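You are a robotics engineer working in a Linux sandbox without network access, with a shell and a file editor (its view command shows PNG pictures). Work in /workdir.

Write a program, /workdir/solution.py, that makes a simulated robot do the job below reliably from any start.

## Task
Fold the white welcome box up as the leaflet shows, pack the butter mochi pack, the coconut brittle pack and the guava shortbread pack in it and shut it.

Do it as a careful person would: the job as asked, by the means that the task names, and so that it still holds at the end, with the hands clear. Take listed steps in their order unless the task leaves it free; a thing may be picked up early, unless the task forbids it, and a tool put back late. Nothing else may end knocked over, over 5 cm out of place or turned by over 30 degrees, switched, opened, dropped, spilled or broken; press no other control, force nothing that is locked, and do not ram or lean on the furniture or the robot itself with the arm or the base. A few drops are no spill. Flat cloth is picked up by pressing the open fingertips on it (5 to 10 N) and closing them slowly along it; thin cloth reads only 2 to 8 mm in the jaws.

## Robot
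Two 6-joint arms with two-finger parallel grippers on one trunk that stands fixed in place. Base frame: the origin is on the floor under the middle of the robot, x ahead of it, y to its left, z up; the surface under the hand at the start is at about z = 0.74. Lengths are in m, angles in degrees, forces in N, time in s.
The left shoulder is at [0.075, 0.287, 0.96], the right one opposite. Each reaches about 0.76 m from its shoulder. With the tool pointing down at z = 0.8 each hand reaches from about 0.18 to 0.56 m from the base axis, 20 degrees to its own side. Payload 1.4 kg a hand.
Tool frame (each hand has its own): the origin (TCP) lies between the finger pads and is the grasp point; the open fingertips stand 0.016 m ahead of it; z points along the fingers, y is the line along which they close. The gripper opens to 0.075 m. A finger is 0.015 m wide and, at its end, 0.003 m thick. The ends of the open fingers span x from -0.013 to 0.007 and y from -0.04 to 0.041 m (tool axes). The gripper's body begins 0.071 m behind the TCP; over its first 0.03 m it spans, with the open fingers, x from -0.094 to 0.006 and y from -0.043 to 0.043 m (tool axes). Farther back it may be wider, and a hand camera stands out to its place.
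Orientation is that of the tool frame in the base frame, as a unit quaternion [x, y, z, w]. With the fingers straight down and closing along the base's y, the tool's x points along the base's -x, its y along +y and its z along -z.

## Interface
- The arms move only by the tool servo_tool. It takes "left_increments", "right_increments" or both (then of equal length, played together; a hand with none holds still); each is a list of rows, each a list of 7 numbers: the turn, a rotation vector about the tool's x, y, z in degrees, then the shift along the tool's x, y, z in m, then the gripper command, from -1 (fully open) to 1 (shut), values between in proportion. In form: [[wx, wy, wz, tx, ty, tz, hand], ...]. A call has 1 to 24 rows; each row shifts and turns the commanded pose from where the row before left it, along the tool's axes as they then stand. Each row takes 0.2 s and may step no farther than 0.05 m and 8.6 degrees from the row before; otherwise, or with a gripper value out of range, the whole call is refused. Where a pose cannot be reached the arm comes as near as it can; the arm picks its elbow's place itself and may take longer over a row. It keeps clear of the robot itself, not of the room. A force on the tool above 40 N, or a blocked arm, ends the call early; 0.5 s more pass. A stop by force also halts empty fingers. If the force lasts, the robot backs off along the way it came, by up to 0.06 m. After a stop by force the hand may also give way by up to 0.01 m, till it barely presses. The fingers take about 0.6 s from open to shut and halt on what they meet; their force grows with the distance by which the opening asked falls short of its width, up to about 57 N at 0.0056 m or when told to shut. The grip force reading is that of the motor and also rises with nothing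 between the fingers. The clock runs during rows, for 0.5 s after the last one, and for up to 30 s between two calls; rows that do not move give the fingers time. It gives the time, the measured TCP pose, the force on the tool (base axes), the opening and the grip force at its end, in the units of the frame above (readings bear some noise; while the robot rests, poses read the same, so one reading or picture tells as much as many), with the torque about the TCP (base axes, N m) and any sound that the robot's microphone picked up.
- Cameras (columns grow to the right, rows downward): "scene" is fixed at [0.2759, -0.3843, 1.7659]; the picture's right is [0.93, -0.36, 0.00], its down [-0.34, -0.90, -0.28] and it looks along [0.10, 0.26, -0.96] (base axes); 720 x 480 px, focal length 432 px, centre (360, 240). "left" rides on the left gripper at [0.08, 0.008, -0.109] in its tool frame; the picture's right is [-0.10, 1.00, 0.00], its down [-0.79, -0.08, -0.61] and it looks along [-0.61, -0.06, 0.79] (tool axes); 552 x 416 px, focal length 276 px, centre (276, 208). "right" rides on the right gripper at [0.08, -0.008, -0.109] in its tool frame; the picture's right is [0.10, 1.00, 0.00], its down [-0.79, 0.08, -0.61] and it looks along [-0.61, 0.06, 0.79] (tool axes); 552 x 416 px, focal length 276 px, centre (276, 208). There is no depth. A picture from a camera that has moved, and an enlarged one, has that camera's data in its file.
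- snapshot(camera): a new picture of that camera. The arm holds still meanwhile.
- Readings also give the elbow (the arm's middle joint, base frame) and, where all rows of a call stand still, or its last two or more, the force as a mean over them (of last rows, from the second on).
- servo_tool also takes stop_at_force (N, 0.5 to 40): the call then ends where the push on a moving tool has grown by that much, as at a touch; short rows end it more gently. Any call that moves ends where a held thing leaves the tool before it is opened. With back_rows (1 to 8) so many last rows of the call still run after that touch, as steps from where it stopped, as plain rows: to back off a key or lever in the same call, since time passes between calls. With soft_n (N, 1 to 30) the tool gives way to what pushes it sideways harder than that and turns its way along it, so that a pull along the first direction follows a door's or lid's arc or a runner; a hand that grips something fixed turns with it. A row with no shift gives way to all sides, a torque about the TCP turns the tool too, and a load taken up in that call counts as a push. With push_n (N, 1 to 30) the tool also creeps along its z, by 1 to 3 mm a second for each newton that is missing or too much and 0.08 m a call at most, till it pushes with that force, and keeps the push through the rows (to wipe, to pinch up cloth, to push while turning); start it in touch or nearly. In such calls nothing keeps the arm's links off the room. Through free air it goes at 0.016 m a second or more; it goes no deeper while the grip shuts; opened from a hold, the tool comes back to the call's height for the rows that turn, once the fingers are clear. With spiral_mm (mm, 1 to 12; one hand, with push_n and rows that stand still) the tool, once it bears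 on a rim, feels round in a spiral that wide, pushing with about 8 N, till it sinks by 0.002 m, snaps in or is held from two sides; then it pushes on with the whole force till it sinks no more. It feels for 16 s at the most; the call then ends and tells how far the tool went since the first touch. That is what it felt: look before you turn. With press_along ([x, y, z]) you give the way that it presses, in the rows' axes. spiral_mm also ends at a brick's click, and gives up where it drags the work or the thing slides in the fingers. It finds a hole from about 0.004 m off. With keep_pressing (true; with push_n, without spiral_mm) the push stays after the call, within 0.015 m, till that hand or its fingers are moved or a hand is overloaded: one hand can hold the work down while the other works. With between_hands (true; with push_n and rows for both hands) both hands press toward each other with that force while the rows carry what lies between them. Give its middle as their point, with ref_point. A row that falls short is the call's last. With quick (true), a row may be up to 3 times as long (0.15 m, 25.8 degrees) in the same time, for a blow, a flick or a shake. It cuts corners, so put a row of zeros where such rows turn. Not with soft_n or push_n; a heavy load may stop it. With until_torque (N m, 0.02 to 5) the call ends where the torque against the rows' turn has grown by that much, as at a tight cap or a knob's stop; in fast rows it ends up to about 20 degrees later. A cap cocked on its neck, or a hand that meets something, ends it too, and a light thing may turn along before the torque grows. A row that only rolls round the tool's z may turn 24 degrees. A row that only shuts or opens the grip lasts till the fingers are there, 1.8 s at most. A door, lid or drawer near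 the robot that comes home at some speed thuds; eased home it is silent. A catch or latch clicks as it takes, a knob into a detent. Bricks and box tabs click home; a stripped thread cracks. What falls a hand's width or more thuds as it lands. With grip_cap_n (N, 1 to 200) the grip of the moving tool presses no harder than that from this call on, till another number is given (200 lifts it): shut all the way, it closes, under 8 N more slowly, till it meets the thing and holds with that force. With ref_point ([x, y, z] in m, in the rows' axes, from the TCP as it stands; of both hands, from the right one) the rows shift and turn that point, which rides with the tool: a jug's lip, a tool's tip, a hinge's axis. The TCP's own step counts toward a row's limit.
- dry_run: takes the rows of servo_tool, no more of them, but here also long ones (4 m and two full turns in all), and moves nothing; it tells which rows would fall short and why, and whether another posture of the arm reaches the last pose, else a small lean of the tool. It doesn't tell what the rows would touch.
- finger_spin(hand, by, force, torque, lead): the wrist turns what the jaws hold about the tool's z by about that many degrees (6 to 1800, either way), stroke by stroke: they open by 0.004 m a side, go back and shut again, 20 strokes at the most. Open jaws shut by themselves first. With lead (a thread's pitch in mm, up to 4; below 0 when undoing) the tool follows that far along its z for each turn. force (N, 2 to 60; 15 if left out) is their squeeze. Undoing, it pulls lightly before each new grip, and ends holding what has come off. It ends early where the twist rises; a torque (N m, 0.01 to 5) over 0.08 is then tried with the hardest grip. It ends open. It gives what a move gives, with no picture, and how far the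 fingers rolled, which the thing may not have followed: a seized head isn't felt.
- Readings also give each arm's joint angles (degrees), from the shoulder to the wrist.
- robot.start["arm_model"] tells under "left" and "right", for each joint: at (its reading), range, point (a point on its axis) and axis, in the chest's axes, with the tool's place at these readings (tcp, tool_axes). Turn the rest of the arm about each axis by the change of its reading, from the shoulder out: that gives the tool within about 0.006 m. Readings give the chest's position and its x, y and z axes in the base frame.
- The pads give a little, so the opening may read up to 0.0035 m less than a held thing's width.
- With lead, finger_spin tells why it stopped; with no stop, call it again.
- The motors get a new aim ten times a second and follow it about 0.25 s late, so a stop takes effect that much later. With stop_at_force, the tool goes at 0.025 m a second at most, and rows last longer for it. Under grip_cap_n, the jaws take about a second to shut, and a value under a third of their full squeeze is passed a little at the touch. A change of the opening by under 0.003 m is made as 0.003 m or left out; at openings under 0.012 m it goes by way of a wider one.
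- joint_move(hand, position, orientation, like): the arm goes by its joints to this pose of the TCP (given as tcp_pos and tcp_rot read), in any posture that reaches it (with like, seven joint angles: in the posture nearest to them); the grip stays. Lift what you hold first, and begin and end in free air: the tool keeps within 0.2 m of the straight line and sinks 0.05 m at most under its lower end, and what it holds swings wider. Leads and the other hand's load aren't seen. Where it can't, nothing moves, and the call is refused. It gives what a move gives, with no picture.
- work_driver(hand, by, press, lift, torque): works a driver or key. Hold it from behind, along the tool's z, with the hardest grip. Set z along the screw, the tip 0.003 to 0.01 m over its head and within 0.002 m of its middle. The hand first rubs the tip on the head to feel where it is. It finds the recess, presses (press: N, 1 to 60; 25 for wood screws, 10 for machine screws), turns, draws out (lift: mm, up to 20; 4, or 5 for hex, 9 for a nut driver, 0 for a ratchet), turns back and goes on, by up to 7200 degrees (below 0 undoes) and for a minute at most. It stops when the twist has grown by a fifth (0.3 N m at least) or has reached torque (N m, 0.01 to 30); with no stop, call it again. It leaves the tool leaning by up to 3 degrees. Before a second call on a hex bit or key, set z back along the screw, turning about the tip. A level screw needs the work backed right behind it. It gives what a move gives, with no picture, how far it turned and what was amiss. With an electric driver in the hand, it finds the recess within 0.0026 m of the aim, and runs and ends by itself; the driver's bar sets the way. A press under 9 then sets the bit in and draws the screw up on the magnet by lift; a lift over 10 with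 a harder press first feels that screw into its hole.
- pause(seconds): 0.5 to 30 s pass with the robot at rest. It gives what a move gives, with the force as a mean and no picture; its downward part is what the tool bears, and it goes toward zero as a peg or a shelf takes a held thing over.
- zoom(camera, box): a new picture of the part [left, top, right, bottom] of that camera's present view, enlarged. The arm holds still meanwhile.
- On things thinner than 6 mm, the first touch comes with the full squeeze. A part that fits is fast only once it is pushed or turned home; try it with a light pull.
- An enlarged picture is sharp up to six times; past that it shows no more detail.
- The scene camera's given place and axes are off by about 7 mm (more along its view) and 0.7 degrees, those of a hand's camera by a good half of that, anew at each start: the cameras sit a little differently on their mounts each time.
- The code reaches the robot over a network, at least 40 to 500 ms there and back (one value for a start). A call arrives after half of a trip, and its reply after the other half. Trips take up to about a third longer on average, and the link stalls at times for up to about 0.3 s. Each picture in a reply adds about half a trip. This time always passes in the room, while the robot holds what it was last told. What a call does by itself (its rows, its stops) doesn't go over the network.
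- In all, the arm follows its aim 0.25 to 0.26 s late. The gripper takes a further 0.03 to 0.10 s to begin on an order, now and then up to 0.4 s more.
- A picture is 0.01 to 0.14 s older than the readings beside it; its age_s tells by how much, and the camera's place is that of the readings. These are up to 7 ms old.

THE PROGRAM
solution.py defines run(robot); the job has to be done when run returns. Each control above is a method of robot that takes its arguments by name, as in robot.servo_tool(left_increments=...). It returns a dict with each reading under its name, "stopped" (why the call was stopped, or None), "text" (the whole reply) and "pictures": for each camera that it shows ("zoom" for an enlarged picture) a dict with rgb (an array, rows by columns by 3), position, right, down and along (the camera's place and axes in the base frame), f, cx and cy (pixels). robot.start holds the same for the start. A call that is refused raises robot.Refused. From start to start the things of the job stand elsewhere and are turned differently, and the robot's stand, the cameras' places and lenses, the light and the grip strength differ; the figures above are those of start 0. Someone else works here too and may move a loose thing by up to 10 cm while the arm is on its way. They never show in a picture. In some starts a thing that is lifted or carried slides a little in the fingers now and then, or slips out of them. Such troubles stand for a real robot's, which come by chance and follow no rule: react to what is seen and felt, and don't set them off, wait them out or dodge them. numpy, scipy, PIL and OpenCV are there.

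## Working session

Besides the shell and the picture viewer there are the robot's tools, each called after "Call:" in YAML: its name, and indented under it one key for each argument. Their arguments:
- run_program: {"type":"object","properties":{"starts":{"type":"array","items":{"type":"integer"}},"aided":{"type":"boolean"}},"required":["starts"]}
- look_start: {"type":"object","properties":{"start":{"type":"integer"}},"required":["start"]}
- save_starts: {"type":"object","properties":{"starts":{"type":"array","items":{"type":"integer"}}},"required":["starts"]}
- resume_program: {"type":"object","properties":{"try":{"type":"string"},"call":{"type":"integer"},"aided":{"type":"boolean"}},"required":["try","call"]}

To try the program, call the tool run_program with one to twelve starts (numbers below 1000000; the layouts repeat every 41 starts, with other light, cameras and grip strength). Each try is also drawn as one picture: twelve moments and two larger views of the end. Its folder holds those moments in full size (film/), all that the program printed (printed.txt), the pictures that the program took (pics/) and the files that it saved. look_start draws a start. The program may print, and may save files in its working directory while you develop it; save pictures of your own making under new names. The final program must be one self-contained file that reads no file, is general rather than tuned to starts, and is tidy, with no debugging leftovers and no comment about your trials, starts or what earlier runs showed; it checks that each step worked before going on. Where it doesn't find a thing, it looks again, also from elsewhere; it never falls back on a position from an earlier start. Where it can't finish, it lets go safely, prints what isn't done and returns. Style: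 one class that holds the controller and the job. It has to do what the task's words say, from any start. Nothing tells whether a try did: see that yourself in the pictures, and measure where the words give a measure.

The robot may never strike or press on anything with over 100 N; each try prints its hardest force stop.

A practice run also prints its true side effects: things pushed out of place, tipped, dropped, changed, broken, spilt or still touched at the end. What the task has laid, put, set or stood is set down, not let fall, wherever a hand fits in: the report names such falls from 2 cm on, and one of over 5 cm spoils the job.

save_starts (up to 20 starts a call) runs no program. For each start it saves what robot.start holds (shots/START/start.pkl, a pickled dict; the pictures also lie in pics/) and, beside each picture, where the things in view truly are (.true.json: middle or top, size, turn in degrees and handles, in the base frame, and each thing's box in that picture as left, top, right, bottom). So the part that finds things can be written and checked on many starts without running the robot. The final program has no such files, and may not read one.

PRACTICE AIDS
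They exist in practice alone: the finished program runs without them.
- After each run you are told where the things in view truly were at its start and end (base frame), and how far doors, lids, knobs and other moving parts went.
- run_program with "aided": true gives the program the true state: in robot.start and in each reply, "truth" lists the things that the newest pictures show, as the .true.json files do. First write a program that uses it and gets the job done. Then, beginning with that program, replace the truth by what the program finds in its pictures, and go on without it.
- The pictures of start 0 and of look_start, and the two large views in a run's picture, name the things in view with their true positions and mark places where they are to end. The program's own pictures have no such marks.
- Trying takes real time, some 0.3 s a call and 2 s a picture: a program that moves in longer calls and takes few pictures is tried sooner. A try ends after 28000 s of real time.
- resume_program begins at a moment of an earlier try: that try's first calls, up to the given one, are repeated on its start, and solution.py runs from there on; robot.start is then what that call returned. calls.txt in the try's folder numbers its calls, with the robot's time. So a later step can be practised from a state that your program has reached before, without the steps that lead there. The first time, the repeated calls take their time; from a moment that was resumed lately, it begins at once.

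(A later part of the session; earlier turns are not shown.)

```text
truly, parts that move: white welcome box right side turns from 90 (shut) to 0 (open) degrees: 0 at the start, 0 to 160.4 on the way, 91.6 at the end; white welcome box right front ear turns from 90 (shut) to 0 (open) degrees: -0 at the start, -77.1 to 157.2 on the way, 89.6 at the end; white welcome box right back ear turns from 90 (shut) to 0 (open) degrees: 0 at the start, -77.1 to 157.8 on the way, 89.5 at the end; white welcome box front wall turns from 90 (shut) to 0 (open) degrees: -0 at the start, -0 to 90.7 on the way, 89.4 at the end; white welcome box wall top turns from 90 (shut) to 0 (open) degrees: -0 at the start, -0 to 97.8 on the way, 93.7 at the end; white welcome box inner wall turns from 90 (shut) to 0 (open) degrees: 0 at the start, 0 to 108.9 on the way, 85.4 at the end; white welcome box back wall turns from 90 (shut) to 0 (open) degrees: -0 at the start, -0.5 to 90.5 on the way, 87.4 at the end; white welcome box right lid wing turns from 90 (shut) to 0 (open) degrees: 0 at the start, 0 to 162.5 on the way, 91.7 at the end
The box is folded, packed and shut.

start 34: the program ran to its end; ended at 1798 s after 1121 calls; force stops 1, the hardest at 40 N; side effects: none; picture: runs/111_start34/film.png
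truly, at the start (base frame, m): white welcome box middle [0.387, -0.135, 0.741], turned 162.0 degrees; butter mochi pack middle [0.296, 0.099, 0.751], turned -163.0 degrees; white welcome box inside top [0.387, -0.137, 0.743], turned 162.0 degrees; coconut brittle pack middle [0.491, 0.204, 0.749], turned -90.0 degrees; guava shortbread pack middle [0.529, 0.096, 0.75], turned 113.0 degrees; white welcome box right side middle [0.282, -0.101, 0.741], turned to 0.0 degrees (shut 90.0, open 0.0); white welcome box right back ear middle [0.247, -0.21, 0.741], turned to 0.0 degrees (shut 90.0, open 0.0); white welcome box back wall middle [0.351, -0.245, 0.741], turned to -0.0 degrees (shut 90.0, open 0.0); white welcome box inner wall middle [0.439, 0.027, 0.741], turned to 0.0 degrees (shut 90.0, open 0.0); white welcome box right front ear middle [0.318, 0.011, 0.741], turned to -0.0 degrees (shut 90.0, open 0.0); white welcome box front wall middle [0.423, -0.025, 0.741], turned to -0.0 degrees (shut 90.0, open 0.0); white welcome box wall top middle [0.431, 0.001, 0.741], turned to -0.0 degrees (shut 90.0, open 0.0); white welcome box left side middle [0.492, -0.169, 0.741], turned to 0.0 degrees (shut 90.0, open 0.0); white welcome box right lid wing middle [0.221, -0.322, 0.741], turned to 0.0 degrees (shut 90.0, open 0.0); white welcome box left back ear middle [0.457, -0.278, 0.741], turned to 0.0 degrees (shut 90.0, open 0.0); white welcome box lid middle [0.317, -0.35, 0.741], turned to 0.0 degrees (shut 90.0, open 0.0)
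truly, at the end (base frame, m): white welcome box middle [0.44, -0.079, 0.741], turned 177.0 degrees; butter mochi pack middle [0.44, -0.034, 0.754], turned 86.0 degrees; white welcome box inside top [0.44, -0.08, 0.743], turned 177.0 degrees; coconut brittle pack middle [0.439, -0.081, 0.752], turned -94.0 degrees; guava shortbread pack middle [0.434, -0.13, 0.753], turned 87.0 degrees; white welcome box right back ear middle [0.376, -0.163, 0.765], turned to 90.7 degrees (shut 90.0, open 0.0); red syrup bottle middle [0.51, -0.615, 0.803], turned -94.0 degrees; white welcome box back wall middle [0.435, -0.171, 0.766], turned to 87.4 degrees (shut 90.0, open 0.0); white welcome box left back ear middle [0.494, -0.17, 0.765], turned to 90.7 degrees (shut 90.0, open 0.0); white welcome box right lid wing middle [0.36, -0.078, 0.771], turned to 96.6 degrees (shut 90.0, open 0.0); white welcome box right side middle [0.354, -0.074, 0.766], turned to 91.6 degrees (shut 90.0, open 0.0); blue syrup bottle middle [0.51, -0.697, 0.803], turned -87.0 degrees; white welcome box lid middle [0.44, -0.086, 0.79], turned to 92.3 degrees (shut 90.0, open 0.0)
truly, parts that move: white welcome box right side turns from 90 (shut) to 0 (open) degrees: 0 at the start, 0 to 160.6 on the way, 91.6 at the end; white welcome box right back ear turns from 90 (shut) to 0 (open) degrees: 0 at the start, -77.6 to 159.7 on the way, 90.7 at the end; white welcome box back wall turns from 90 (shut) to 0 (open) degrees: -0 at the start, -0.3 to 90.6 on the way, 87.4 at the end; white welcome box inner wall turns from 90 (shut) to 0 (open) degrees: 0 at the start, 0 to 109.1 on the way, 85.7 at the end; white welcome box right front ear turns from 90 (shut) to 0 (open) degrees: -0 at the start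, -77.6 to 155.8 on the way, 89.6 at the end; white welcome box front wall turns from 90 (shut) to 0 (open) degrees: -0 at the start, -0.2 to 90.6 on the way, 89.4 at the end; white welcome box wall top turns from 90 (shut) to 0 (open) degrees: -0 at the start, -0.1 to 97.6 on the way, 93.5 at the end; white welcome box left side turns from 90 (shut) to 0 (open) degrees: 0 at the start, 0 to 161.6 on the way, 90.8 at the end
The box is folded, packed and shut.

start 35: the program ran to its end; ended at 1935 s after 1193 calls; force stops 2, the hardest at 42 N; side effects: none; picture: runs/111_start35/film.png
truly, at the start (base frame, m): white welcome box middle [0.483, -0.065, 0.741], turned 173.0 degrees; butter mochi pack middle [0.332, 0.226, 0.751], turned -15.0 degrees; white welcome box inside top [0.483, -0.067, 0.743], turned 173.0 degrees; coconut brittle pack middle [0.62, 0.198, 0.749], turned 4.0 degrees; guava shortbread pack middle [0.512, 0.217, 0.75], turned -58.0 degrees; white welcome box right side middle [0.373, -0.053, 0.741], turned to 0.0 degrees (shut 90.0, open 0.0); white welcome box right back ear middle [0.36, -0.167, 0.741], turned to 0.0 degrees (shut 90.0, open 0.0); white welcome box right front ear middle [0.387, 0.064, 0.741], turned to -0.0 degrees (shut 90.0, open 0.0); white welcome box back wall middle [0.47, -0.18, 0.741], turned to -0.0 degrees (shut 90.0, open 0.0); white welcome box right lid wing middle [0.357, -0.282, 0.741], turned to 0.0 degrees (shut 90.0, open 0.0); white welcome box front wall middle [0.497, 0.05, 0.741], turned to -0.0 degrees (shut 90.0, open 0.0); white welcome box lid middle [0.457, -0.29, 0.741], turned to 0.0 degrees (shut 90.0, open 0.0); white welcome box wall top middle [0.5,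 0.077, 0.741], turned to -0.0 degrees (shut 90.0, open 0.0); white welcome box inner wall middle [0.503, 0.104, 0.741], turned to 0.0 degrees (shut 90.0, open 0.0); white welcome box left side middle [0.593, -0.078, 0.741], turned to 0.0 degrees (shut 90.0, open 0.0); white welcome box left back ear middle [0.58, -0.193, 0.741], turned to 0.0 degrees (shut 90.0, open 0.0)
truly, at the end (base frame, m): white welcome box middle [0.424, 0.078, 0.741], turned 173.0 degrees; butter mochi pack middle [0.426, 0.121, 0.754], turned -97.0 degrees; white welcome box inside top [0.424, 0.076, 0.743], turned 173.0 degrees; coconut brittle pack middle [0.423, 0.075, 0.752], turned 82.0 degrees; guava shortbread pack middle [0.416, 0.025, 0.753], turned -97.0 degrees; white welcome box right front ear middle [0.378, 0.173, 0.766], turned to 89.6 degrees (shut 90.0, open 0.0); white welcome box lid flap middle [0.401, -0.106, 0.949], turned to 57.9 degrees (shut 90.0, open 0.0); white welcome box wall top middle [0.435, 0.166, 0.79], turned to 87.2 degrees (shut 90.0, open 0.0); white welcome box front wall middle [0.436, 0.169, 0.766], turned to 89.4 degrees (shut 90.0, open 0.0); red syrup bottle middle [0.56, -0.515, 0.803], turned -94.0 degrees; white welcome box inner wall middle [0.435, 0.162, 0.766], turned to 91.9 degrees (shut 90.0, open 0.0); white welcome box right lid wing middle [0.319, -0.056, 0.865], turned to 74.7 degrees (shut 90.0, open 0.0); white welcome box lid middle [0.404, -0.082, 0.854], turned to 20.8 degrees (shut 90.0, open 0.0); white welcome box right side middle [0.338, 0.089, 0.766], turned to 89.0 degrees (shut 90.0, open 0.0); blue syrup bottle middle [0.56, -0.597, 0.803], turned -87.0 degrees; white welcome box left front ear middle [0.492, 0.159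, 0.765], turned to 89.6 degrees (shut 90.0, open 0.0)
truly, parts that move: white welcome box right side turns from 90 (shut) to 0 (open) degrees: 0 at the start, 0 to 160.8 on the way, 89 at the end; white welcome box right back ear turns from 90 (shut) to 0 (open) degrees: 0 at the start, -78.2 to 159.4 on the way, 92 at the end; white welcome box right front ear turns from 90 (shut) to 0 (open) degrees: -0 at the start, -78.3 to 155.3 on the way, 89.6 at the end; white welcome box back wall turns from 90 (shut) to 0 (open) degrees: -0 at the start, -0.7 to 91.2 on the way, 44.9 at the end; white welcome box right lid wing turns from 90 (shut) to 0 (open) degrees: 0 at the start, 0 to 157.8 on the way, 74.7 at the end; white welcome box front wall turns from 90 (shut) to 0 (open) degrees: -0 at the start, -0 to 90.7 on the way, 89.4 at the end; white welcome box lid turns from 90 (shut) to 0 (open) degrees: 0 at the start, -2.2 to 42.1 on the way, 20.8 at the end; white welcome box wall top turns from 90 (shut) to 0 (open) degrees: -0 at the start, -0 to 97.6 on the way, 87.2 at the end
Not done: shutting it (the lid would not stay shut).

start 36: the program ran to its end; ended at 303 s after 151 calls; force stops 3, the hardest at 47 N; side effects: none; picture: runs/111_start36/film.png
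truly, at the start (base frame, m): white welcome box middle [0.381, -0.139, 0.741], turned -161.0 degrees; butter mochi pack middle [0.311, 0.163, 0.751], turned 85.0 degrees; white welcome box inside top [0.382, -0.141, 0.743], turned -161.0 degrees; coconut brittle pack middle [0.525, 0.12, 0.749], turned 156.0 degrees; guava shortbread pack middle [0.307, 0.078, 0.75], turned 114.0 degrees; white welcome box right front ear middle [0.238, -0.064, 0.741], turned to -0.0 degrees (shut 90.0, open 0.0); white welcome box inner wall middle [0.326, 0.022, 0.741], turned to 0.0 degrees (shut 90.0, open 0.0); white welcome box right side middle [0.277, -0.175, 0.741], turned to 0.0 degrees (shut 90.0, open 0.0); white welcome box wall top middle [0.335, -0.004, 0.741], turned to -0.0 degrees (shut 90.0, open 0.0); white welcome box front wall middle [0.344, -0.029, 0.741], turned to -0.0 degrees (shut 90.0, open 0.0); white welcome box left front ear middle [0.447, 0.008, 0.741], turned to -0.0 degrees (shut 90.0, open 0.0); white welcome box right back ear middle [0.314, -0.284, 0.741], turned to 0.0 degrees (shut 90.0, open 0.0); white welcome box back wall middle [0.419, -0.248, 0.741], turned to -0.0 degrees (shut 90.0, open 0.0); white welcome box left side middle [0.486, -0.103, 0.741], turned to 0.0 degrees (shut 90.0, open 0.0); white welcome box left back ear middle [0.523, -0.212, 0.741], turned to 0.0 degrees (shut 90.0, open 0.0); white welcome box leaflet middle [0.704, 0.026, 0.873], turned -90.0 degrees
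truly, at the end (base frame, m): white welcome box middle [0.363, -0.153, 0.742], turned -159.0 degrees; butter mochi pack middle [0.311, 0.163, 0.751], turned 85.0 degrees; white welcome box inside top [0.363, -0.154, 0.743], turned -159.0 degrees; coconut brittle pack middle [0.525, 0.12, 0.749], turned 156.0 degrees; guava shortbread pack middle [0.307, 0.078, 0.75], turned 114.0 degrees; white welcome box right lid wing middle [0.35, -0.403, 0.742], turned to 0.0 degrees (shut 90.0, open 0.0); white welcome box right back ear middle [0.3, -0.3, 0.742], turned to 0.0 degrees (shut 90.0, open 0.0); white welcome box lid middle [0.443, -0.364, 0.742], turned to -0.0 degrees (shut 90.0, open 0.0); white welcome box back wall middle [0.404, -0.261, 0.742], turned to 0.0 degrees (shut 90.0, open 0.0); white welcome box lid flap middle [0.481, -0.463, 0.741], turned to 0.0 degrees (shut 90.0, open 0.0); white welcome box right side middle [0.259, -0.192, 0.742], turned to 0.0 degrees (shut 90.0, open 0.0); red syrup bottle middle [0.51, -0.615, 0.803], turned -94.0 degrees; white welcome box left lid wing middle [0.538, -0.332, 0.742], turned to 0.0 degrees (shut 90.0, open 0.0); white welcome box left back ear middle [0.507, -0.221, 0.742], turned to 0.0 degrees (shut 90.0, open 0.0); white welcome box right front ear middle [0.218, -0.082, 0.742], turned to 0.0 degrees (shut 90.0, open 0.0); white welcome box left side middle [0.466, -0.114, 0.742], turned to 0.0 degrees (shut 90.0, open 0.0)
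truly, parts that move: white welcome box right front ear turns from 90 (shut) to 0 (open) degrees: -0 at the start, -0 to -0 on the way, 0 at the end; white welcome box inner wall turns from 90 (shut) to 0 (open) degrees: 0 at the start, 0 to 0 on the way, -0 at the end; white welcome box right side turns from 90 (shut) to 0 (open) degrees: 0 at the start, 0 to 5.4 on the way, 0 at the end; white welcome box wall top turns from 90 (shut) to 0 (open) degrees: -0 at the start, -0 to -0 on the way, -0 at the end; white welcome box front wall turns from 90 (shut) to 0 (open) degrees: -0 at the start, -0 to -0 on the way, 0 at the end; white welcome box left front ear turns from 90 (shut) to 0 (open) degrees: -0 at the start, -0 to -0 on the way, 0 at the end; white welcome box right back ear turns from 90 (shut) to 0 (open) degrees: 0 at the start, 0 to 0 on the way, 0 at the end; white welcome box back wall turns from 90 (shut) to 0 (open) degrees: -0 at the start, -0 to -0 on the way, 0 at the end
Not done: folding the box up, packing it, shutting it (the right hand found nothing under it).

start 37: the program ran to its end; ended at 1955 s after 1075 calls; force stops 0; side effects: none; picture: runs/111_start37/film.png
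truly, at the start (base frame, m): white welcome box middle [0.527, -0.186, 0.741], turned 168.0 degrees; butter mochi pack middle [0.414, 0.138, 0.751], turned 100.0 degrees; white welcome box inside top [0.527, -0.188, 0.743], turned 168.0 degrees; coconut brittle pack middle [0.603, 0.089, 0.749], turned 126.0 degrees; guava shortbread pack middle [0.43, 0.046, 0.75], turned 110.0 degrees; white welcome box right side middle [0.419, -0.163, 0.741], turned to 0.0 degrees (shut 90.0, open 0.0); white welcome box right back ear middle [0.395, -0.275, 0.741], turned to 0.0 degrees (shut 90.0, open 0.0); white welcome box back wall middle [0.503, -0.299, 0.741], turned to -0.0 degrees (shut 90.0, open 0.0); white welcome box right front ear middle [0.444, -0.048, 0.741], turned to -0.0 degrees (shut 90.0, open 0.0); white welcome box right lid wing middle [0.38, -0.389, 0.741], turned to 0.0 degrees (shut 90.0, open 0.0); white welcome box front wall middle [0.551, -0.073, 0.741], turned to -0.0 degrees (shut 90.0, open 0.0); white welcome box lid middle [0.479, -0.407, 0.741], turned to 0.0 degrees (shut 90.0, open 0.0); white welcome box wall top middle [0.557, -0.046, 0.741], turned to -0.0 degrees (shut 90.0, open 0.0); white welcome box left side middle [0.635, -0.209, 0.741], turned to 0.0 degrees (shut 90.0, open 0.0); white welcome box inner wall middle [0.563, -0.02, 0.741], turned to 0.0 degrees (shut 90.0, open 0.0); white welcome box left back ear middle [0.611, -0.322, 0.741], turned to 0.0 degrees (shut 90.0, open 0.0)
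truly, at the end (base frame, m): white welcome box middle [0.437, -0.076, 0.741], turned 178.0 degrees; butter mochi pack middle [0.442, -0.034, 0.754], turned 87.0 degrees; white welcome box inside top [0.437, -0.078, 0.743], turned 178.0 degrees; coconut brittle pack middle [0.437, -0.076, 0.752], turned 87.0 degrees; guava shortbread pack middle [0.435, -0.123, 0.753], turned 88.0 degrees; white welcome box right back ear middle [0.375, -0.162, 0.765], turned to 89.5 degrees (shut 90.0, open 0.0); white welcome box back wall middle [0.434, -0.169, 0.766], turned to 87.4 degrees (shut 90.0, open 0.0); white welcome box left back ear middle [0.493, -0.167, 0.765], turned to 89.5 degrees (shut 90.0, open 0.0); white welcome box right lid wing middle [0.357, -0.077, 0.77], turned to 93.9 degrees (shut 90.0, open 0.0); white welcome box right side middle [0.352, -0.073, 0.766], turned to 91.6 degrees (shut 90.0, open 0.0); white welcome box lid middle [0.437, -0.083, 0.789], turned to 92.9 degrees (shut 90.0, open 0.0)
truly, parts that move: white welcome box right side turns from 90 (shut) to 0 (open) degrees: 0 at the start, 0 to 159.9 on the way, 91.6 at the end; white welcome box right back ear turns from 90 (shut) to 0 (open) degrees: 0 at the start, -75.5 to 161.3 on the way, 89.5 at the end; white welcome box back wall turns from 90 (shut) to 0 (open) degrees: -0 at the start, -0.4 to 90.6 on the way, 87.4 at the end; white welcome box right front ear turns from 90 (shut) to 0 (open) degrees: -0 at the start, -75.6 to 154.1 on the way, 89.6 at the end; white welcome box right lid wing turns from 90 (shut) to 0 (open) degrees: 0 at the start, 0 to 162.8 on the way, 93.9 at the end; white welcome box front wall turns from 90 (shut) to 0 (open) degrees: -0 at the start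, -0 to 90.9 on the way, 89.4 at the end; white welcome box lid turns from 90 (shut) to 0 (open) degrees: 0 at the start, -1.3 to 92.9 on the way, 92.9 at the end; white welcome box wall top turns from 90 (shut) to 0 (open) degrees: -0 at the start, -0 to 98.5 on the way, 92.5 at the end
The box is folded, packed and shut.

start 38: the program ran to its end; ended at 2045 s after 1098 calls; force stops 1, the hardest at 43 N; side effects: none; picture: runs/111_start38/film.png
truly, at the start (base frame, m): white welcome box middle [0.428, -0.165, 0.741], turned -177.0 degrees; butter mochi pack middle [0.37, 0.243, 0.751], turned 86.0 degrees; white welcome box inside top [0.428, -0.167, 0.743], turned -177.0 degrees; coconut brittle pack middle [0.307, 0.096, 0.749], turned -17.0 degrees; guava shortbread pack middle [0.527, 0.131, 0.75], turned -75.0 degrees; white welcome box right side middle [0.317, -0.171, 0.741], turned to 0.0 degrees (shut 90.0, open 0.0); white welcome box right front ear middle [0.312, -0.053, 0.741], turned to -0.0 degrees (shut 90.0, open 0.0); white welcome box front wall middle [0.422, -0.05, 0.741], turned to -0.0 degrees (shut 90.0, open 0.0); white welcome box wall top middle [0.421, -0.022, 0.741], turned to -0.0 degrees (shut 90.0, open 0.0); white welcome box right back ear middle [0.323, -0.286, 0.741], turned to 0.0 degrees (shut 90.0, open 0.0); white welcome box inner wall middle [0.42, 0.005, 0.741], turned to 0.0 degrees (shut 90.0, open 0.0); white welcome box back wall middle [0.433, -0.281, 0.741], turned to -0.0 degrees (shut 90.0, open 0.0); white welcome box left side middle [0.538, -0.16, 0.741], turned to 0.0 degrees (shut 90.0, open 0.0); white welcome box left front ear middle [0.532, -0.043, 0.741], turned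 to -0.0 degrees (shut 90.0, open 0.0); white welcome box left back ear middle [0.543, -0.275, 0.741], turned to 0.0 degrees (shut 90.0, open 0.0); white welcome box right lid wing middle [0.338, -0.399, 0.741], turned to 0.0 degrees (shut 90.0, open 0.0)
truly, at the end (base frame, m): white welcome box middle [0.426, -0.089, 0.741], turned 170.0 degrees; butter mochi pack middle [0.432, -0.047, 0.754], turned 80.0 degrees; white welcome box inside top [0.426, -0.091, 0.743], turned 170.0 degrees; coconut brittle pack middle [0.424, -0.091, 0.752], turned -101.0 degrees; guava shortbread pack middle [0.416, -0.14, 0.753], turned -100.0 degrees; red syrup bottle middle [0.51, -0.565, 0.803], turned -94.0 degrees; white welcome box right back ear middle [0.353, -0.166, 0.765], turned to 89.7 degrees (shut 90.0, open 0.0); white welcome box back wall middle [0.41, -0.18, 0.766], turned to 87.5 degrees (shut 90.0, open 0.0); white welcome box left back ear middle [0.469, -0.186, 0.765], turned to 89.5 degrees (shut 90.0, open 0.0); blue syrup bottle middle [0.51, -0.647, 0.803], turned -87.0 degrees; white welcome box right lid wing middle [0.346, -0.079, 0.769], turned to 94.5 degrees (shut 90.0, open 0.0); white welcome box lid middle [0.425, -0.096, 0.787], turned to 93.9 degrees (shut 90.0, open 0.0); white welcome box right side middle [0.341, -0.074, 0.766], turned to 91.6 degrees (shut 90.0, open 0.0); yellow syrup bottle middle [0.51, -0.729, 0.803], turned -84.0 degrees
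truly, parts that move: white welcome box right side turns from 90 (shut) to 0 (open) degrees: 0 at the start, 0 to 158.4 on the way, 91.6 at the end; white welcome box right front ear turns from 90 (shut) to 0 (open) degrees: -0 at the start, -70.6 to 158.3 on the way, 89.6 at the end; white welcome box front wall turns from 90 (shut) to 0 (open) degrees: -0 at the start, -0 to 90.7 on the way, 89.4 at the end; white welcome box wall top turns from 90 (shut) to 0 (open) degrees: -0 at the start, -0 to 98.7 on the way, 92.3 at the end; white welcome box right back ear turns from 90 (shut) to 0 (open) degrees: 0 at the start, -70.6 to 159.9 on the way, 89.7 at the end; white welcome box inner wall turns from 90 (shut) to 0 (open) degrees: 0 at the start, 0 to 112.2 on the way, 86.9 at the end; white welcome box back wall turns from 90 (shut) to 0 (open) degrees: -0 at the start, -0.2 to 90.6 on the way, 87.5 at the end; white welcome box left side turns from 90 (shut) to 0 (open) degrees: 0 at the start, 0 to 161.2 on the way, 90.6 at the end
The box is folded, packed and shut.

start 39: the program ran to its end; ended at 1188 s after 736 calls; force stops 1, the hardest at 40 N; side effects: none; picture: runs/111_start39/film.png
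truly, at the start (base frame, m): white welcome box middle [0.416, -0.213, 0.741], turned 159.0 degrees; butter mochi pack middle [0.416, 0.111, 0.751], turned 86.0 degrees; white welcome box inside top [0.415, -0.214, 0.743], turned 159.0 degrees; coconut brittle pack middle [0.288, 0.004, 0.749], turned -131.0 degrees; guava shortbread pack middle [0.477, 0.033, 0.75], turned -90.0 degrees; white welcome box right side middle [0.313, -0.173, 0.741], turned to 0.0 degrees (shut 90.0, open 0.0); white welcome box right back ear middle [0.272, -0.281, 0.741], turned to 0.0 degrees (shut 90.0, open 0.0); white welcome box right front ear middle [0.354, -0.064, 0.741], turned to -0.0 degrees (shut 90.0, open 0.0); white welcome box back wall middle [0.375, -0.321, 0.741], turned to -0.0 degrees (shut 90.0, open 0.0); white welcome box front wall middle [0.457, -0.104, 0.741], turned to -0.0 degrees (shut 90.0, open 0.0); white welcome box wall top middle [0.467, -0.079, 0.741], turned to -0.0 degrees (shut 90.0, open 0.0); white welcome box left side middle [0.519, -0.252, 0.741], turned to 0.0 degrees (shut 90.0, open 0.0); white welcome box inner wall middle [0.476, -0.054, 0.741], turned to 0.0 degrees (shut 90.0, open 0.0); white welcome box left back ear middle [0.478, -0.359, 0.741], turned to 0.0 degrees (shut 90.0, open 0.0); white welcome box left front ear middle [0.561, -0.142, 0.741], turned to -0.0 degrees (shut 90.0, open 0.0); white welcome box right lid wing middle [0.24, -0.391, 0.741], turned to 0.0 degrees (shut 90.0, open 0.0)
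truly, at the end (base frame, m): white welcome box middle [0.418, -0.293, 0.741], turned -179.0 degrees; butter mochi pack middle [0.412, -0.235, 0.754], turned 92.0 degrees; white welcome box inside top [0.418, -0.294, 0.743], turned -179.0 degrees; coconut brittle pack middle [0.411, -0.324, 0.763], turned -94.0 degrees; guava shortbread pack middle [0.416, -0.23, 0.775], turned 91.0 degrees; white welcome box right back ear middle [0.36, -0.38, 0.765], turned to 92.0 degrees (shut 90.0, open 0.0); white welcome box right side middle [0.332, -0.293, 0.766], turned to 90.2 degrees (shut 90.0, open 0.0); white welcome box right lid wing middle [0.32, -0.523, 0.742], turned to 0.2 degrees (shut 90.0, open 0.0); white welcome box back wall middle [0.419, -0.408, 0.742], turned to 0.0 degrees (shut 90.0, open 0.0); white welcome box lid middle [0.42, -0.519, 0.742], turned to -0.1 degrees (shut 90.0, open 0.0); white welcome box left back ear middle [0.478, -0.38, 0.765], turned to 89.4 degrees (shut 90.0, open 0.0); white welcome box right front ear middle [0.36, -0.205, 0.765], turned to 89.6 degrees (shut 90.0, open 0.0); white welcome box wall top middle [0.417, -0.204, 0.789], turned to 93.0 degrees (shut 90.0, open 0.0); white welcome box inner wall middle [0.417, -0.208, 0.766], turned to 86.1 degrees (shut 90.0, open 0.0); white welcome box front wall middle [0.417, -0.201, 0.766], turned to 89.4 degrees (shut 90.0, open 0.0); white welcome box lid flap middle [0.421, -0.625, 0.742], turned to 0.1 degrees (shut 90.0, open 0.0)
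truly, parts that move: white welcome box right side turns from 90 (shut) to 0 (open) degrees: 0 at the start, 0 to 161 on the way, 90.2 at the end; white welcome box right back ear turns from 90 (shut) to 0 (open) degrees: 0 at the start, -78.9 to 162 on the way, 92 at the end; white welcome box right front ear turns from 90 (shut) to 0 (open) degrees: -0 at the start, -78.9 to 153.4 on the way, 89.6 at the end; white welcome box back wall turns from 90 (shut) to 0 (open) degrees: -0 at the start, -0.2 to 7.4 on the way, 0 at the end; white welcome box front wall turns from 90 (shut) to 0 (open) degrees: -0 at the start, -0 to 90.9 on the way, 89.4 at the end; white welcome box wall top turns from 90 (shut) to 0 (open) degrees: -0 at the start, -0 to 98.4 on the way, 93 at the end; white welcome box left side turns from 90 (shut) to 0 (open) degrees: 0 at the start, 0 to 161.6 on the way, 90.4 at the end; white welcome box inner wall turns from 90 (shut) to 0 (open) degrees: 0 at the start, 0 to 110.2 on the way, 86.1 at the end
Not done: packing it, shutting it (the butter mochi pack and the guava shortbread pack could not be packed).

start 40: the program ran to its end; ended at 1689 s after 1074 calls; force stops 0; side effects: none; picture: runs/111_start40/film.png
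truly, at the start (base frame, m): white welcome box middle [0.496, -0.086, 0.741], turned -165.0 degrees; butter mochi pack middle [0.45, 0.185, 0.751], turned -106.0 degrees; white welcome box inside top [0.496, -0.088, 0.743], turned -165.0 degrees; coconut brittle pack middle [0.607, 0.229, 0.749], turned -84.0 degrees; guava shortbread pack middle [0.621, 0.159, 0.75], turned -93.0 degrees; white welcome box right side middle [0.389, -0.115, 0.741], turned to 0.0 degrees (shut 90.0, open 0.0); white welcome box right front ear middle [0.359, -0.001, 0.741], turned to -0.0 degrees (shut 90.0, open 0.0); white welcome box right back ear middle [0.419, -0.226, 0.741], turned to 0.0 degrees (shut 90.0, open 0.0); white welcome box front wall middle [0.466, 0.026, 0.741], turned to -0.0 degrees (shut 90.0, open 0.0); white welcome box wall top middle [0.459, 0.052, 0.741], turned to -0.0 degrees (shut 90.0, open 0.0); white welcome box back wall middle [0.525, -0.198, 0.741], turned to -0.0 degrees (shut 90.0, open 0.0); white welcome box inner wall middle [0.452, 0.078, 0.741], turned to 0.0 degrees (shut 90.0, open 0.0); white welcome box right lid wing middle [0.457, -0.334, 0.741], turned to 0.0 degrees (shut 90.0, open 0.0); white welcome box left side middle [0.603, -0.058, 0.741], turned to 0.0 degrees (shut 90.0, open 0.0); white welcome box left front ear middle [0.572, 0.056, 0.741], turned to -0.0 degrees (shut 90.0, open 0.0); white welcome box lid middle [0.554, -0.305, 0.741], turned to 0.0 degrees (shut 90.0, open 0.0)
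truly, at the end (base frame, m): white welcome box middle [0.45, -0.043, 0.741], turned -178.0 degrees; butter mochi pack middle [0.445, 0.002, 0.754], turned -92.0 degrees; white welcome box inside top [0.45, -0.045, 0.743], turned -178.0 degrees; coconut brittle pack middle [0.446, -0.046, 0.752], turned -87.0 degrees; guava shortbread pack middle [0.446, -0.096, 0.753], turned -87.0 degrees; white welcome box right back ear middle [0.394, -0.134, 0.766], turned to 89.4 degrees (shut 90.0, open 0.0); white welcome box back wall middle [0.454, -0.136, 0.766], turned to 87.5 degrees (shut 90.0, open 0.0); red syrup bottle middle [0.61, -0.565, 0.803], turned -94.0 degrees; white welcome box right lid wing middle [0.368, -0.051, 0.769], turned to 89.8 degrees (shut 90.0, open 0.0); white welcome box left back ear middle [0.513, -0.13, 0.766], turned to 89.4 degrees (shut 90.0, open 0.0); white welcome box right side middle [0.363, -0.047, 0.766], turned to 89.5 degrees (shut 90.0, open 0.0); white welcome box lid middle [0.45, -0.051, 0.787], turned to 93.9 degrees (shut 90.0, open 0.0); blue syrup bottle middle [0.61, -0.647, 0.803], turned -87.0 degrees
truly, parts that move: white welcome box right side turns from 90 (shut) to 0 (open) degrees: 0 at the start, 0 to 160.6 on the way, 89.5 at the end; white welcome box right front ear turns from 90 (shut) to 0 (open) degrees: -0 at the start, -77.7 to 156.5 on the way, 89.6 at the end; white welcome box right back ear turns from 90 (shut) to 0 (open) degrees: 0 at the start, -77.7 to 154.8 on the way, 89.4 at the end; white welcome box front wall turns from 90 (shut) to 0 (open) degrees: -0 at the start, -0 to 91.3 on the way, 89.4 at the end; white welcome box wall top turns from 90 (shut) to 0 (open) degrees: -0 at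 the start, -0 to 97.6 on the way, 91.7 at the end; white welcome box back wall turns from 90 (shut) to 0 (open) degrees: -0 at the start, -0.4 to 90.5 on the way, 87.5 at the end; white welcome box inner wall turns from 90 (shut) to 0 (open) degrees: 0 at the start, 0 to 109.3 on the way, 87.4 at the end; white welcome box right lid wing turns from 90 (shut) to 0 (open) degrees: 0 at the start, 0 to 165.3 on the way, 89.8 at the end
The box is folded, packed and shut.
```

View /workdir/runs/111_start36/film.png

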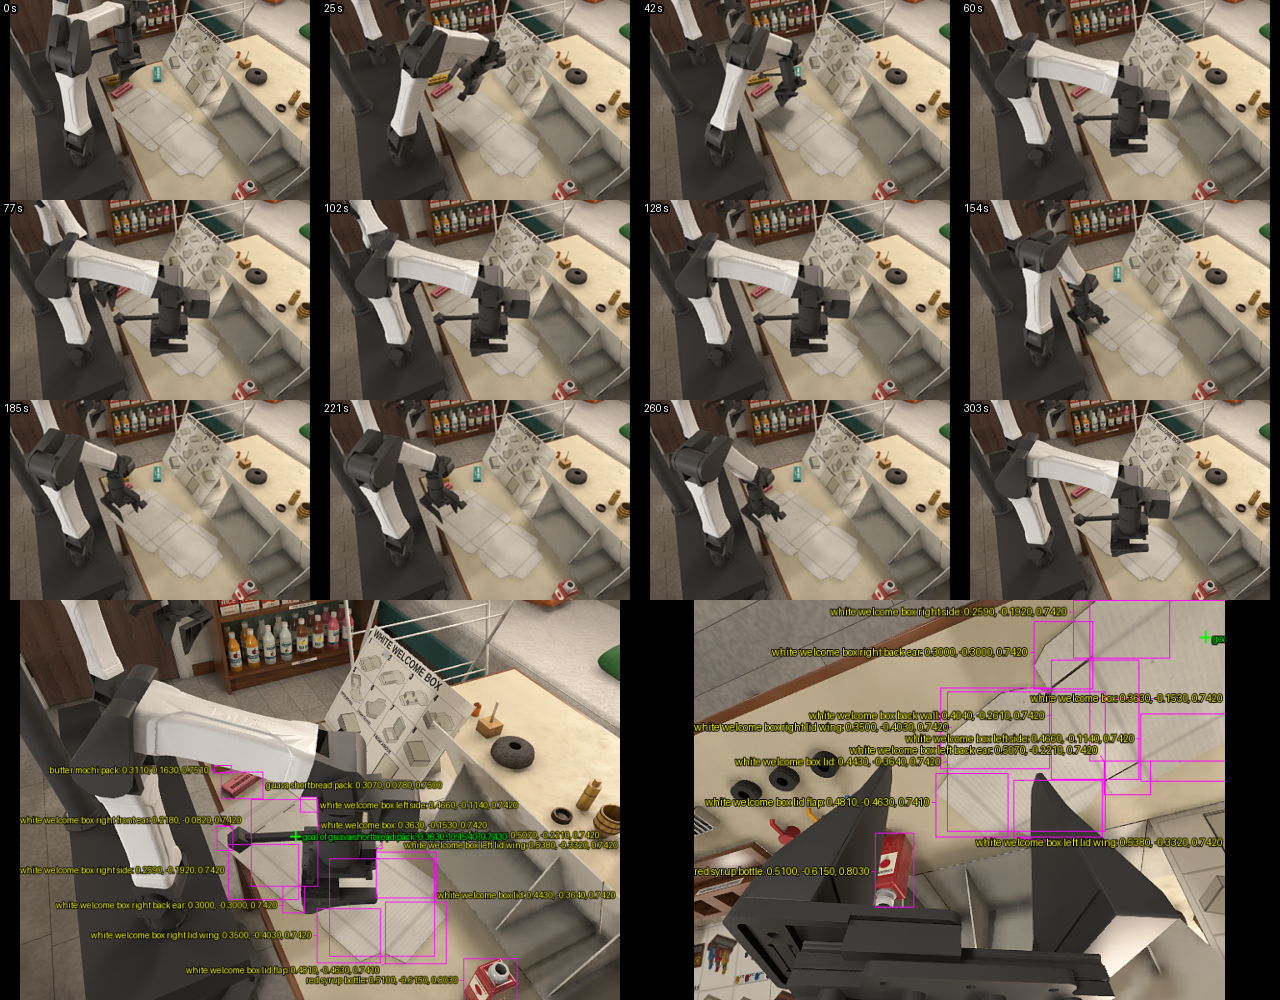

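```bash
cd /workdir/runs/111_start36; ls; ls pics | wc -l; ls pics | tail; cat printed.txt; head -5 calls.txt | cut -c1-300; tail -95 calls.txt | cut -c1-200
```

```text
calls.txt
film
film.png
pics
printed.txt
solution.py
64
117_right.json
117_right.png
120_right.json
120_right.png
141_right.json
141_right.png
143_right.json
143_right.png
145_right.json
145_right.png
Not done: folding the box up, packing it, shutting it (the right hand found nothing under it).
1 3.8 s servo_tool
2 8.4 s servo_tool
3 8.7 s zoom
4 16.1 s servo_tool
5 16.3 s snapshot
57 157.7 s servo_tool
58 158.7 s servo_tool
59 160.1 s servo_tool
60 161.3 s servo_tool
61 162.4 s servo_tool
62 163.5 s servo_tool
63 168.2 s pause
64 171.5 s servo_tool
65 173.5 s servo_tool
66 176.8 s servo_tool
67 177.1 s snapshot
68 180.2 s servo_tool
69 180.4 s snapshot
70 184.8 s servo_tool
71 185.0 s snapshot
72 187.1 s servo_tool
73 188.0 s servo_tool
74 189.2 s servo_tool
75 190.3 s servo_tool
76 191.4 s servo_tool
77 192.4 s servo_tool
78 193.3 s servo_tool
79 194.4 s servo_tool
80 195.5 s servo_tool
81 196.9 s servo_tool
82 197.8 s servo_tool
83 198.8 s servo_tool
84 199.9 s servo_tool
85 204.7 s pause
86 208.0 s servo_tool
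87 209.9 s servo_tool
88 213.3 s servo_tool
89 213.5 s snapshot
90 216.6 s servo_tool
91 216.8 s snapshot
92 220.8 s servo_tool
93 221.0 s snapshot
94 223.1 s servo_tool
95 224.0 s servo_tool
96 225.2 s servo_tool
97 226.3 s servo_tool
98 227.4 s servo_tool
99 228.4 s servo_tool
100 229.3 s servo_tool
101 230.3 s servo_tool
102 231.2 s servo_tool
103 232.1 s servo_tool
104 233.6 s servo_tool
105 234.5 s servo_tool
106 235.4 s servo_tool
107 236.6 s servo_tool
108 241.2 s pause
109 244.6 s servo_tool
110 246.6 s servo_tool
111 249.9 s servo_tool
112 250.2 s snapshot
113 253.3 s servo_tool
114 253.5 s snapshot
115 257.9 s servo_tool
116 258.1 s snapshot
117 260.2 s servo_tool
118 261.1 s servo_tool
119 262.0 s servo_tool
120 263.0 s servo_tool
121 263.9 s servo_tool
122 264.8 s servo_tool
123 265.8 s servo_tool
124 266.7 s servo_tool
125 267.6 s servo_tool
126 268.5 s servo_tool
127 269.4 s servo_tool
128 270.4 s servo_tool
129 271.3 s servo_tool
130 272.3 s servo_tool
131 273.2 s servo_tool
132 274.1 s servo_tool
133 275.1 s servo_tool
134 276.0 s servo_tool
135 276.9 s servo_tool
136 277.8 s servo_tool
137 278.8 s servo_tool
138 279.7 s servo_tool
139 280.6 s servo_tool
140 281.6 s servo_tool
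141 282.5 s servo_tool
142 283.4 s servo_tool
143 284.3 s servo_tool
144 285.2 s servo_tool
145 286.8 s servo_tool
146 289.1 s servo_tool
147 290.8 s servo_tool
148 292.9 s servo_tool
149 295.7 s servo_tool
150 301.3 s servo_tool
151 302.4 s servo_tool
```

View /workdir/runs/111_start32/film.png

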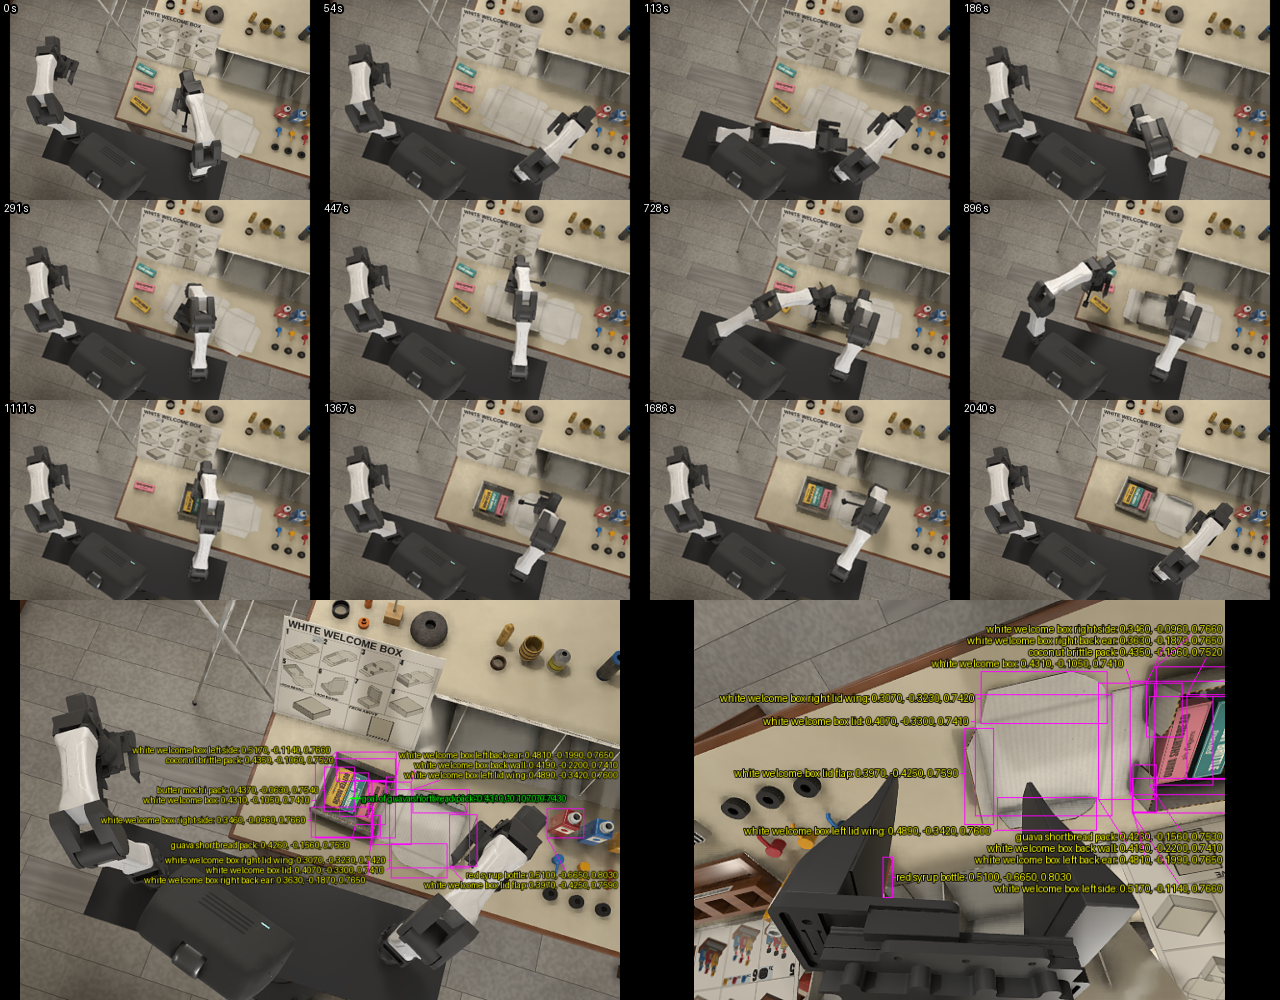

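View /workdir/runs/111_start35/film.png

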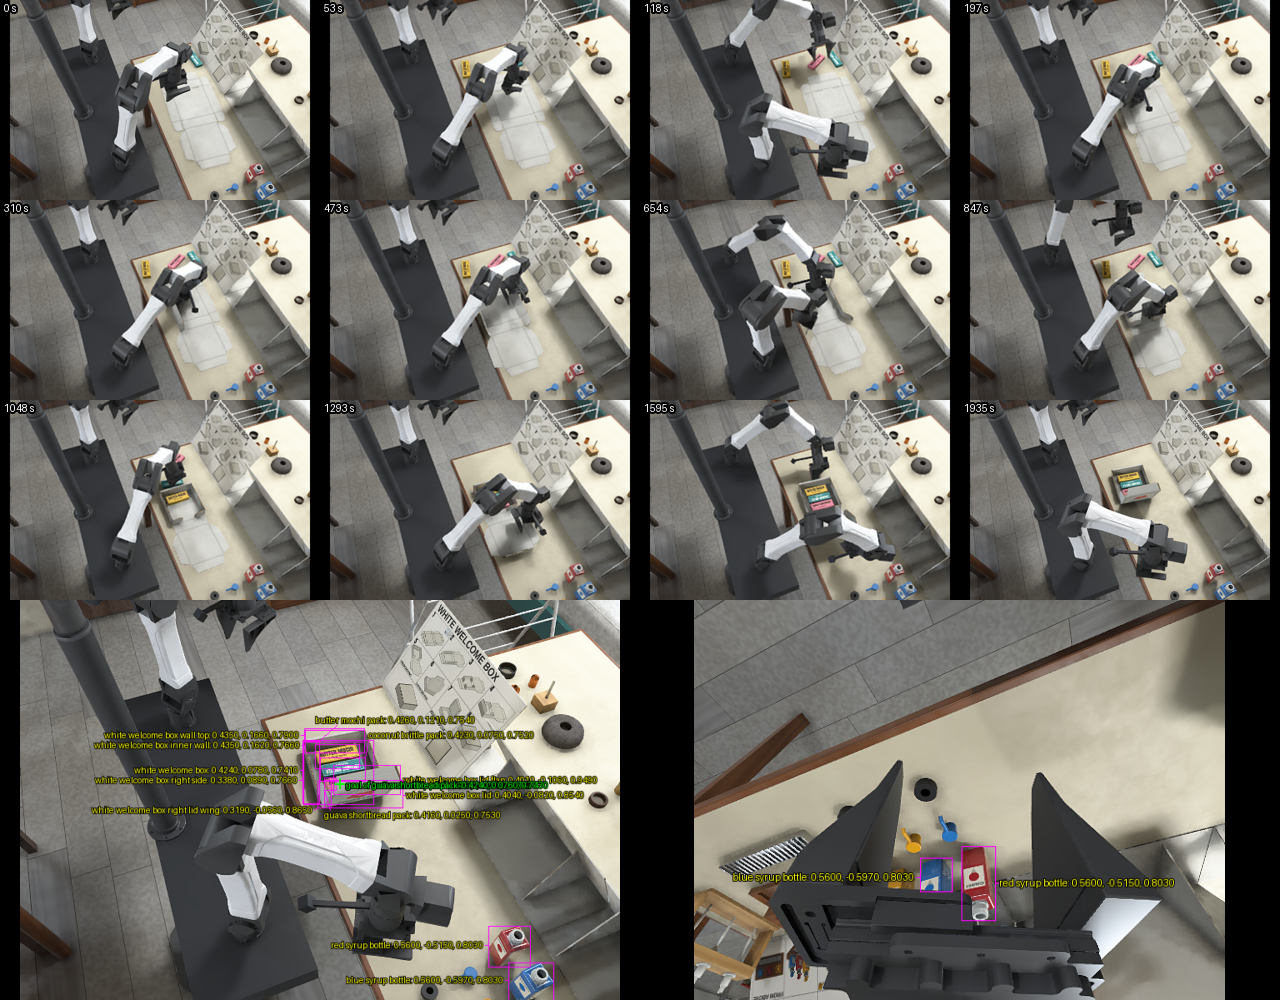

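View /workdir/runs/111_start39/film.png

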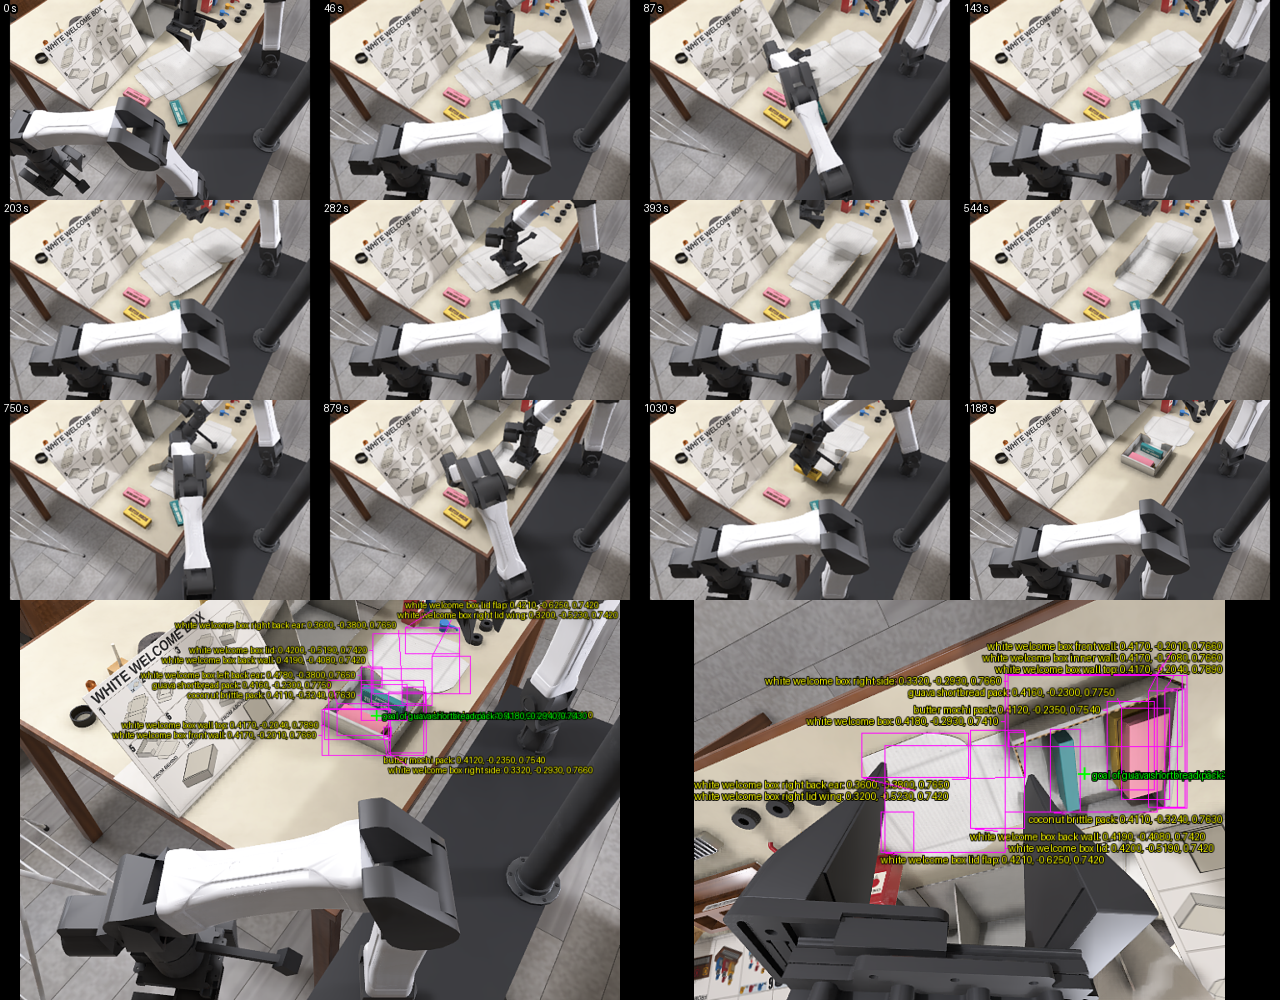

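```bash
cd /workdir/runs; for s in 32 35 39; do ls 111_start$s/pics/*.png | wc -l; ls 111_start$s/pics/*.png | tail -3; done; cat 111_start36/pics/145_right.json; ls 111_start36/pics/*.png | xargs -n1 basename | tr '\n' ' '; grep -v "servo_tool$\|snapshot$\|pause$\|zoom$" 111_start3?/calls.txt | head
```

```text
157
111_start32/pics/972_right.png
111_start32/pics/997_right.png
111_start32/pics/999_right.png
145
111_start35/pics/975_right.png
111_start35/pics/977_right.png
111_start35/pics/998_right.png
89
111_start39/pics/769_right.png
111_start39/pics/785_right.png
111_start39/pics/786_right.png
{"position": [0.2757, -0.2615, 0.9646], "right": [-0.9054, -0.4136, -0.0955], "down": [-0.3684, 0.6537, 0.6611], "along": [-0.2109, 0.6337, -0.7442], "f": 275.9, "cx": 276.0, "cy": 208.0, "age_s": 0.048}000_left.png 000_right.png 000_scene.png 004_zoom.png 007_right.png 009_right.png 012_right.png 014_right.png 018_right.png 021_right.png 024_right.png 027_right.png 032_left.png 035_left.png 040_left.png 043_left.png 046_left.png 049_left.png 053_left.png 056_left.png 060_zoom.png 063_left.png 068_right.png 090_right.png 092_right.png 095_right.png 115_right.png 117_right.png 120_right.png 141_right.png 143_right.png 145_right.png 
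```

```bash
cd /workdir/dev; ls; cat stub_main.py; cat dbg.py | head -40
```

```text
__pycache__
arms.py
arms_v1.py
arms_v2.py
arms_v3.py
arms_v4.py
arms_v5.py
arms_v6.py
arms_v7.py
box.py
box_v1.py
box_v2.py
box_v3.py
box_v4.py
box_v5.py
box_v6.py
box_v7.py
build.py
dbg.py
errs.pkl
exp_flat.py
exp_slip.py
exp_views.py
exp_wing.py
eyes.py
fake.py
final.py
final_v1.py
fit.py
geo.py
job.py
job_v1.py
job_v2.py
kin.py
lib.py
mont.py
mosaic.npy
off.py
outline.py
reach.py
rect.py
roll.sh
runner.py
sights.pkl
stub_main.py
t_cal.py
t_cal2.py
t_cal3.py
t_cal4.py
t_col.py
t_conv.py
t_cover.py
t_design.py
t_dry.py
t_ear.py
t_ear2.py
t_ease.py
t_edge.py
t_elbow.py
t_first.py
t_fit.py
t_kin.py
t_lid.py
t_lint.py
t_look.py
t_loose.py
t_merit.py
t_ms.py
t_outline.py
t_pack.py
t_packx.py
t_pk.py
t_raise.py
t_route.py
t_search.py
t_shelf.py
t_sweep.py
t_tips.py
top.py
vis.py
wingsum.sh
import sys; sys.path.insert(0,'/workdir/dev')
from box import *; from runner import *
class J(Dev,Box):
    def steps(s): return [s.get_bearings,s.fold_sides,s.square_sides,s.fold_ears,s.reach_under,s.roll_front,s.pack,s.fold_flap,s.fold_wings,s.shut]
def run(robot):
    j=drive(J,robot)
from eyes import *
import pickle,json,time
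np.set_printoptions(precision=1,suppress=True,linewidth=200)
def show(view,shape,text=''):
    im=np.clip(view['rgb']-6,0,255)[...,::-1].astype('u1').copy(); rim=rims(view,shape)
    for p,s in zip(rim['at'],matches(view,rim,4)[1]): cv2.circle(im,tuple((p*8).astype(int).tolist()),7,(0,150,0) if s>0.5 else (0,0,255),-1,cv2.LINE_AA,3)
    cv2.putText(im,text,(4,im.shape[0]-8),0,0.55,(0,255,255),1); return im
def sheet(ims,cols,out='/workdir/pics/t.png',W=None):
    W=W or 1500//cols; H=W*3//4; o=[]
    for k,i in enumerate(ims):
        s=min(W/i.shape[1],H/i.shape[0]); i=cv2.resize(i,None,fx=s,fy=s,interpolation=cv2.INTER_AREA if s<1 else cv2.INTER_CUBIC)
        c=np.zeros((H,W,3),np.uint8); c[:i.shape[0],:i.shape[1]]=i[:H,:W]; o.append(c)
    while len(o)%cols: o.append(np.zeros_like(o[0]))
    cv2.imwrite(out,np.vstack([np.hstack(o[i:i+cols]) for i in range(0,len(o),cols)]))
def shot(n):
    st=pickle.load(open(f'/workdir/shots/{n}/start.pkl','rb')); T={}
    for c in ('scene','left','right'):
        for t in json.load(open(f'/workdir/shots/{n}/pics/000_{c}.true.json'))['things']: T[t['name'].replace('white welcome box','').strip() or 'box']=t
    return st,T
def loadpic(f):
    p=json.load(open(f[:-4]+'.json')); p['rgb']=cv2.imread(f)[...,::-1]; return p
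def loadlook(f):
    d=pickle.load(open(f,'rb'))
    if 'view' in d: d['views']=[{**d['view'],'raw':d['rgb']}]
    d['views']=[{**make_view(dict(rgb=v['raw'],right=v['rot'][:,0],down=v['rot'][:,1],along=v['rot'][:,2],position=v['eye']*MM,f=v['f'],cx=0,cy=0),'hand' in v),**v} for v in d['views']]
    d['view']=d['views'][0]; return d
```

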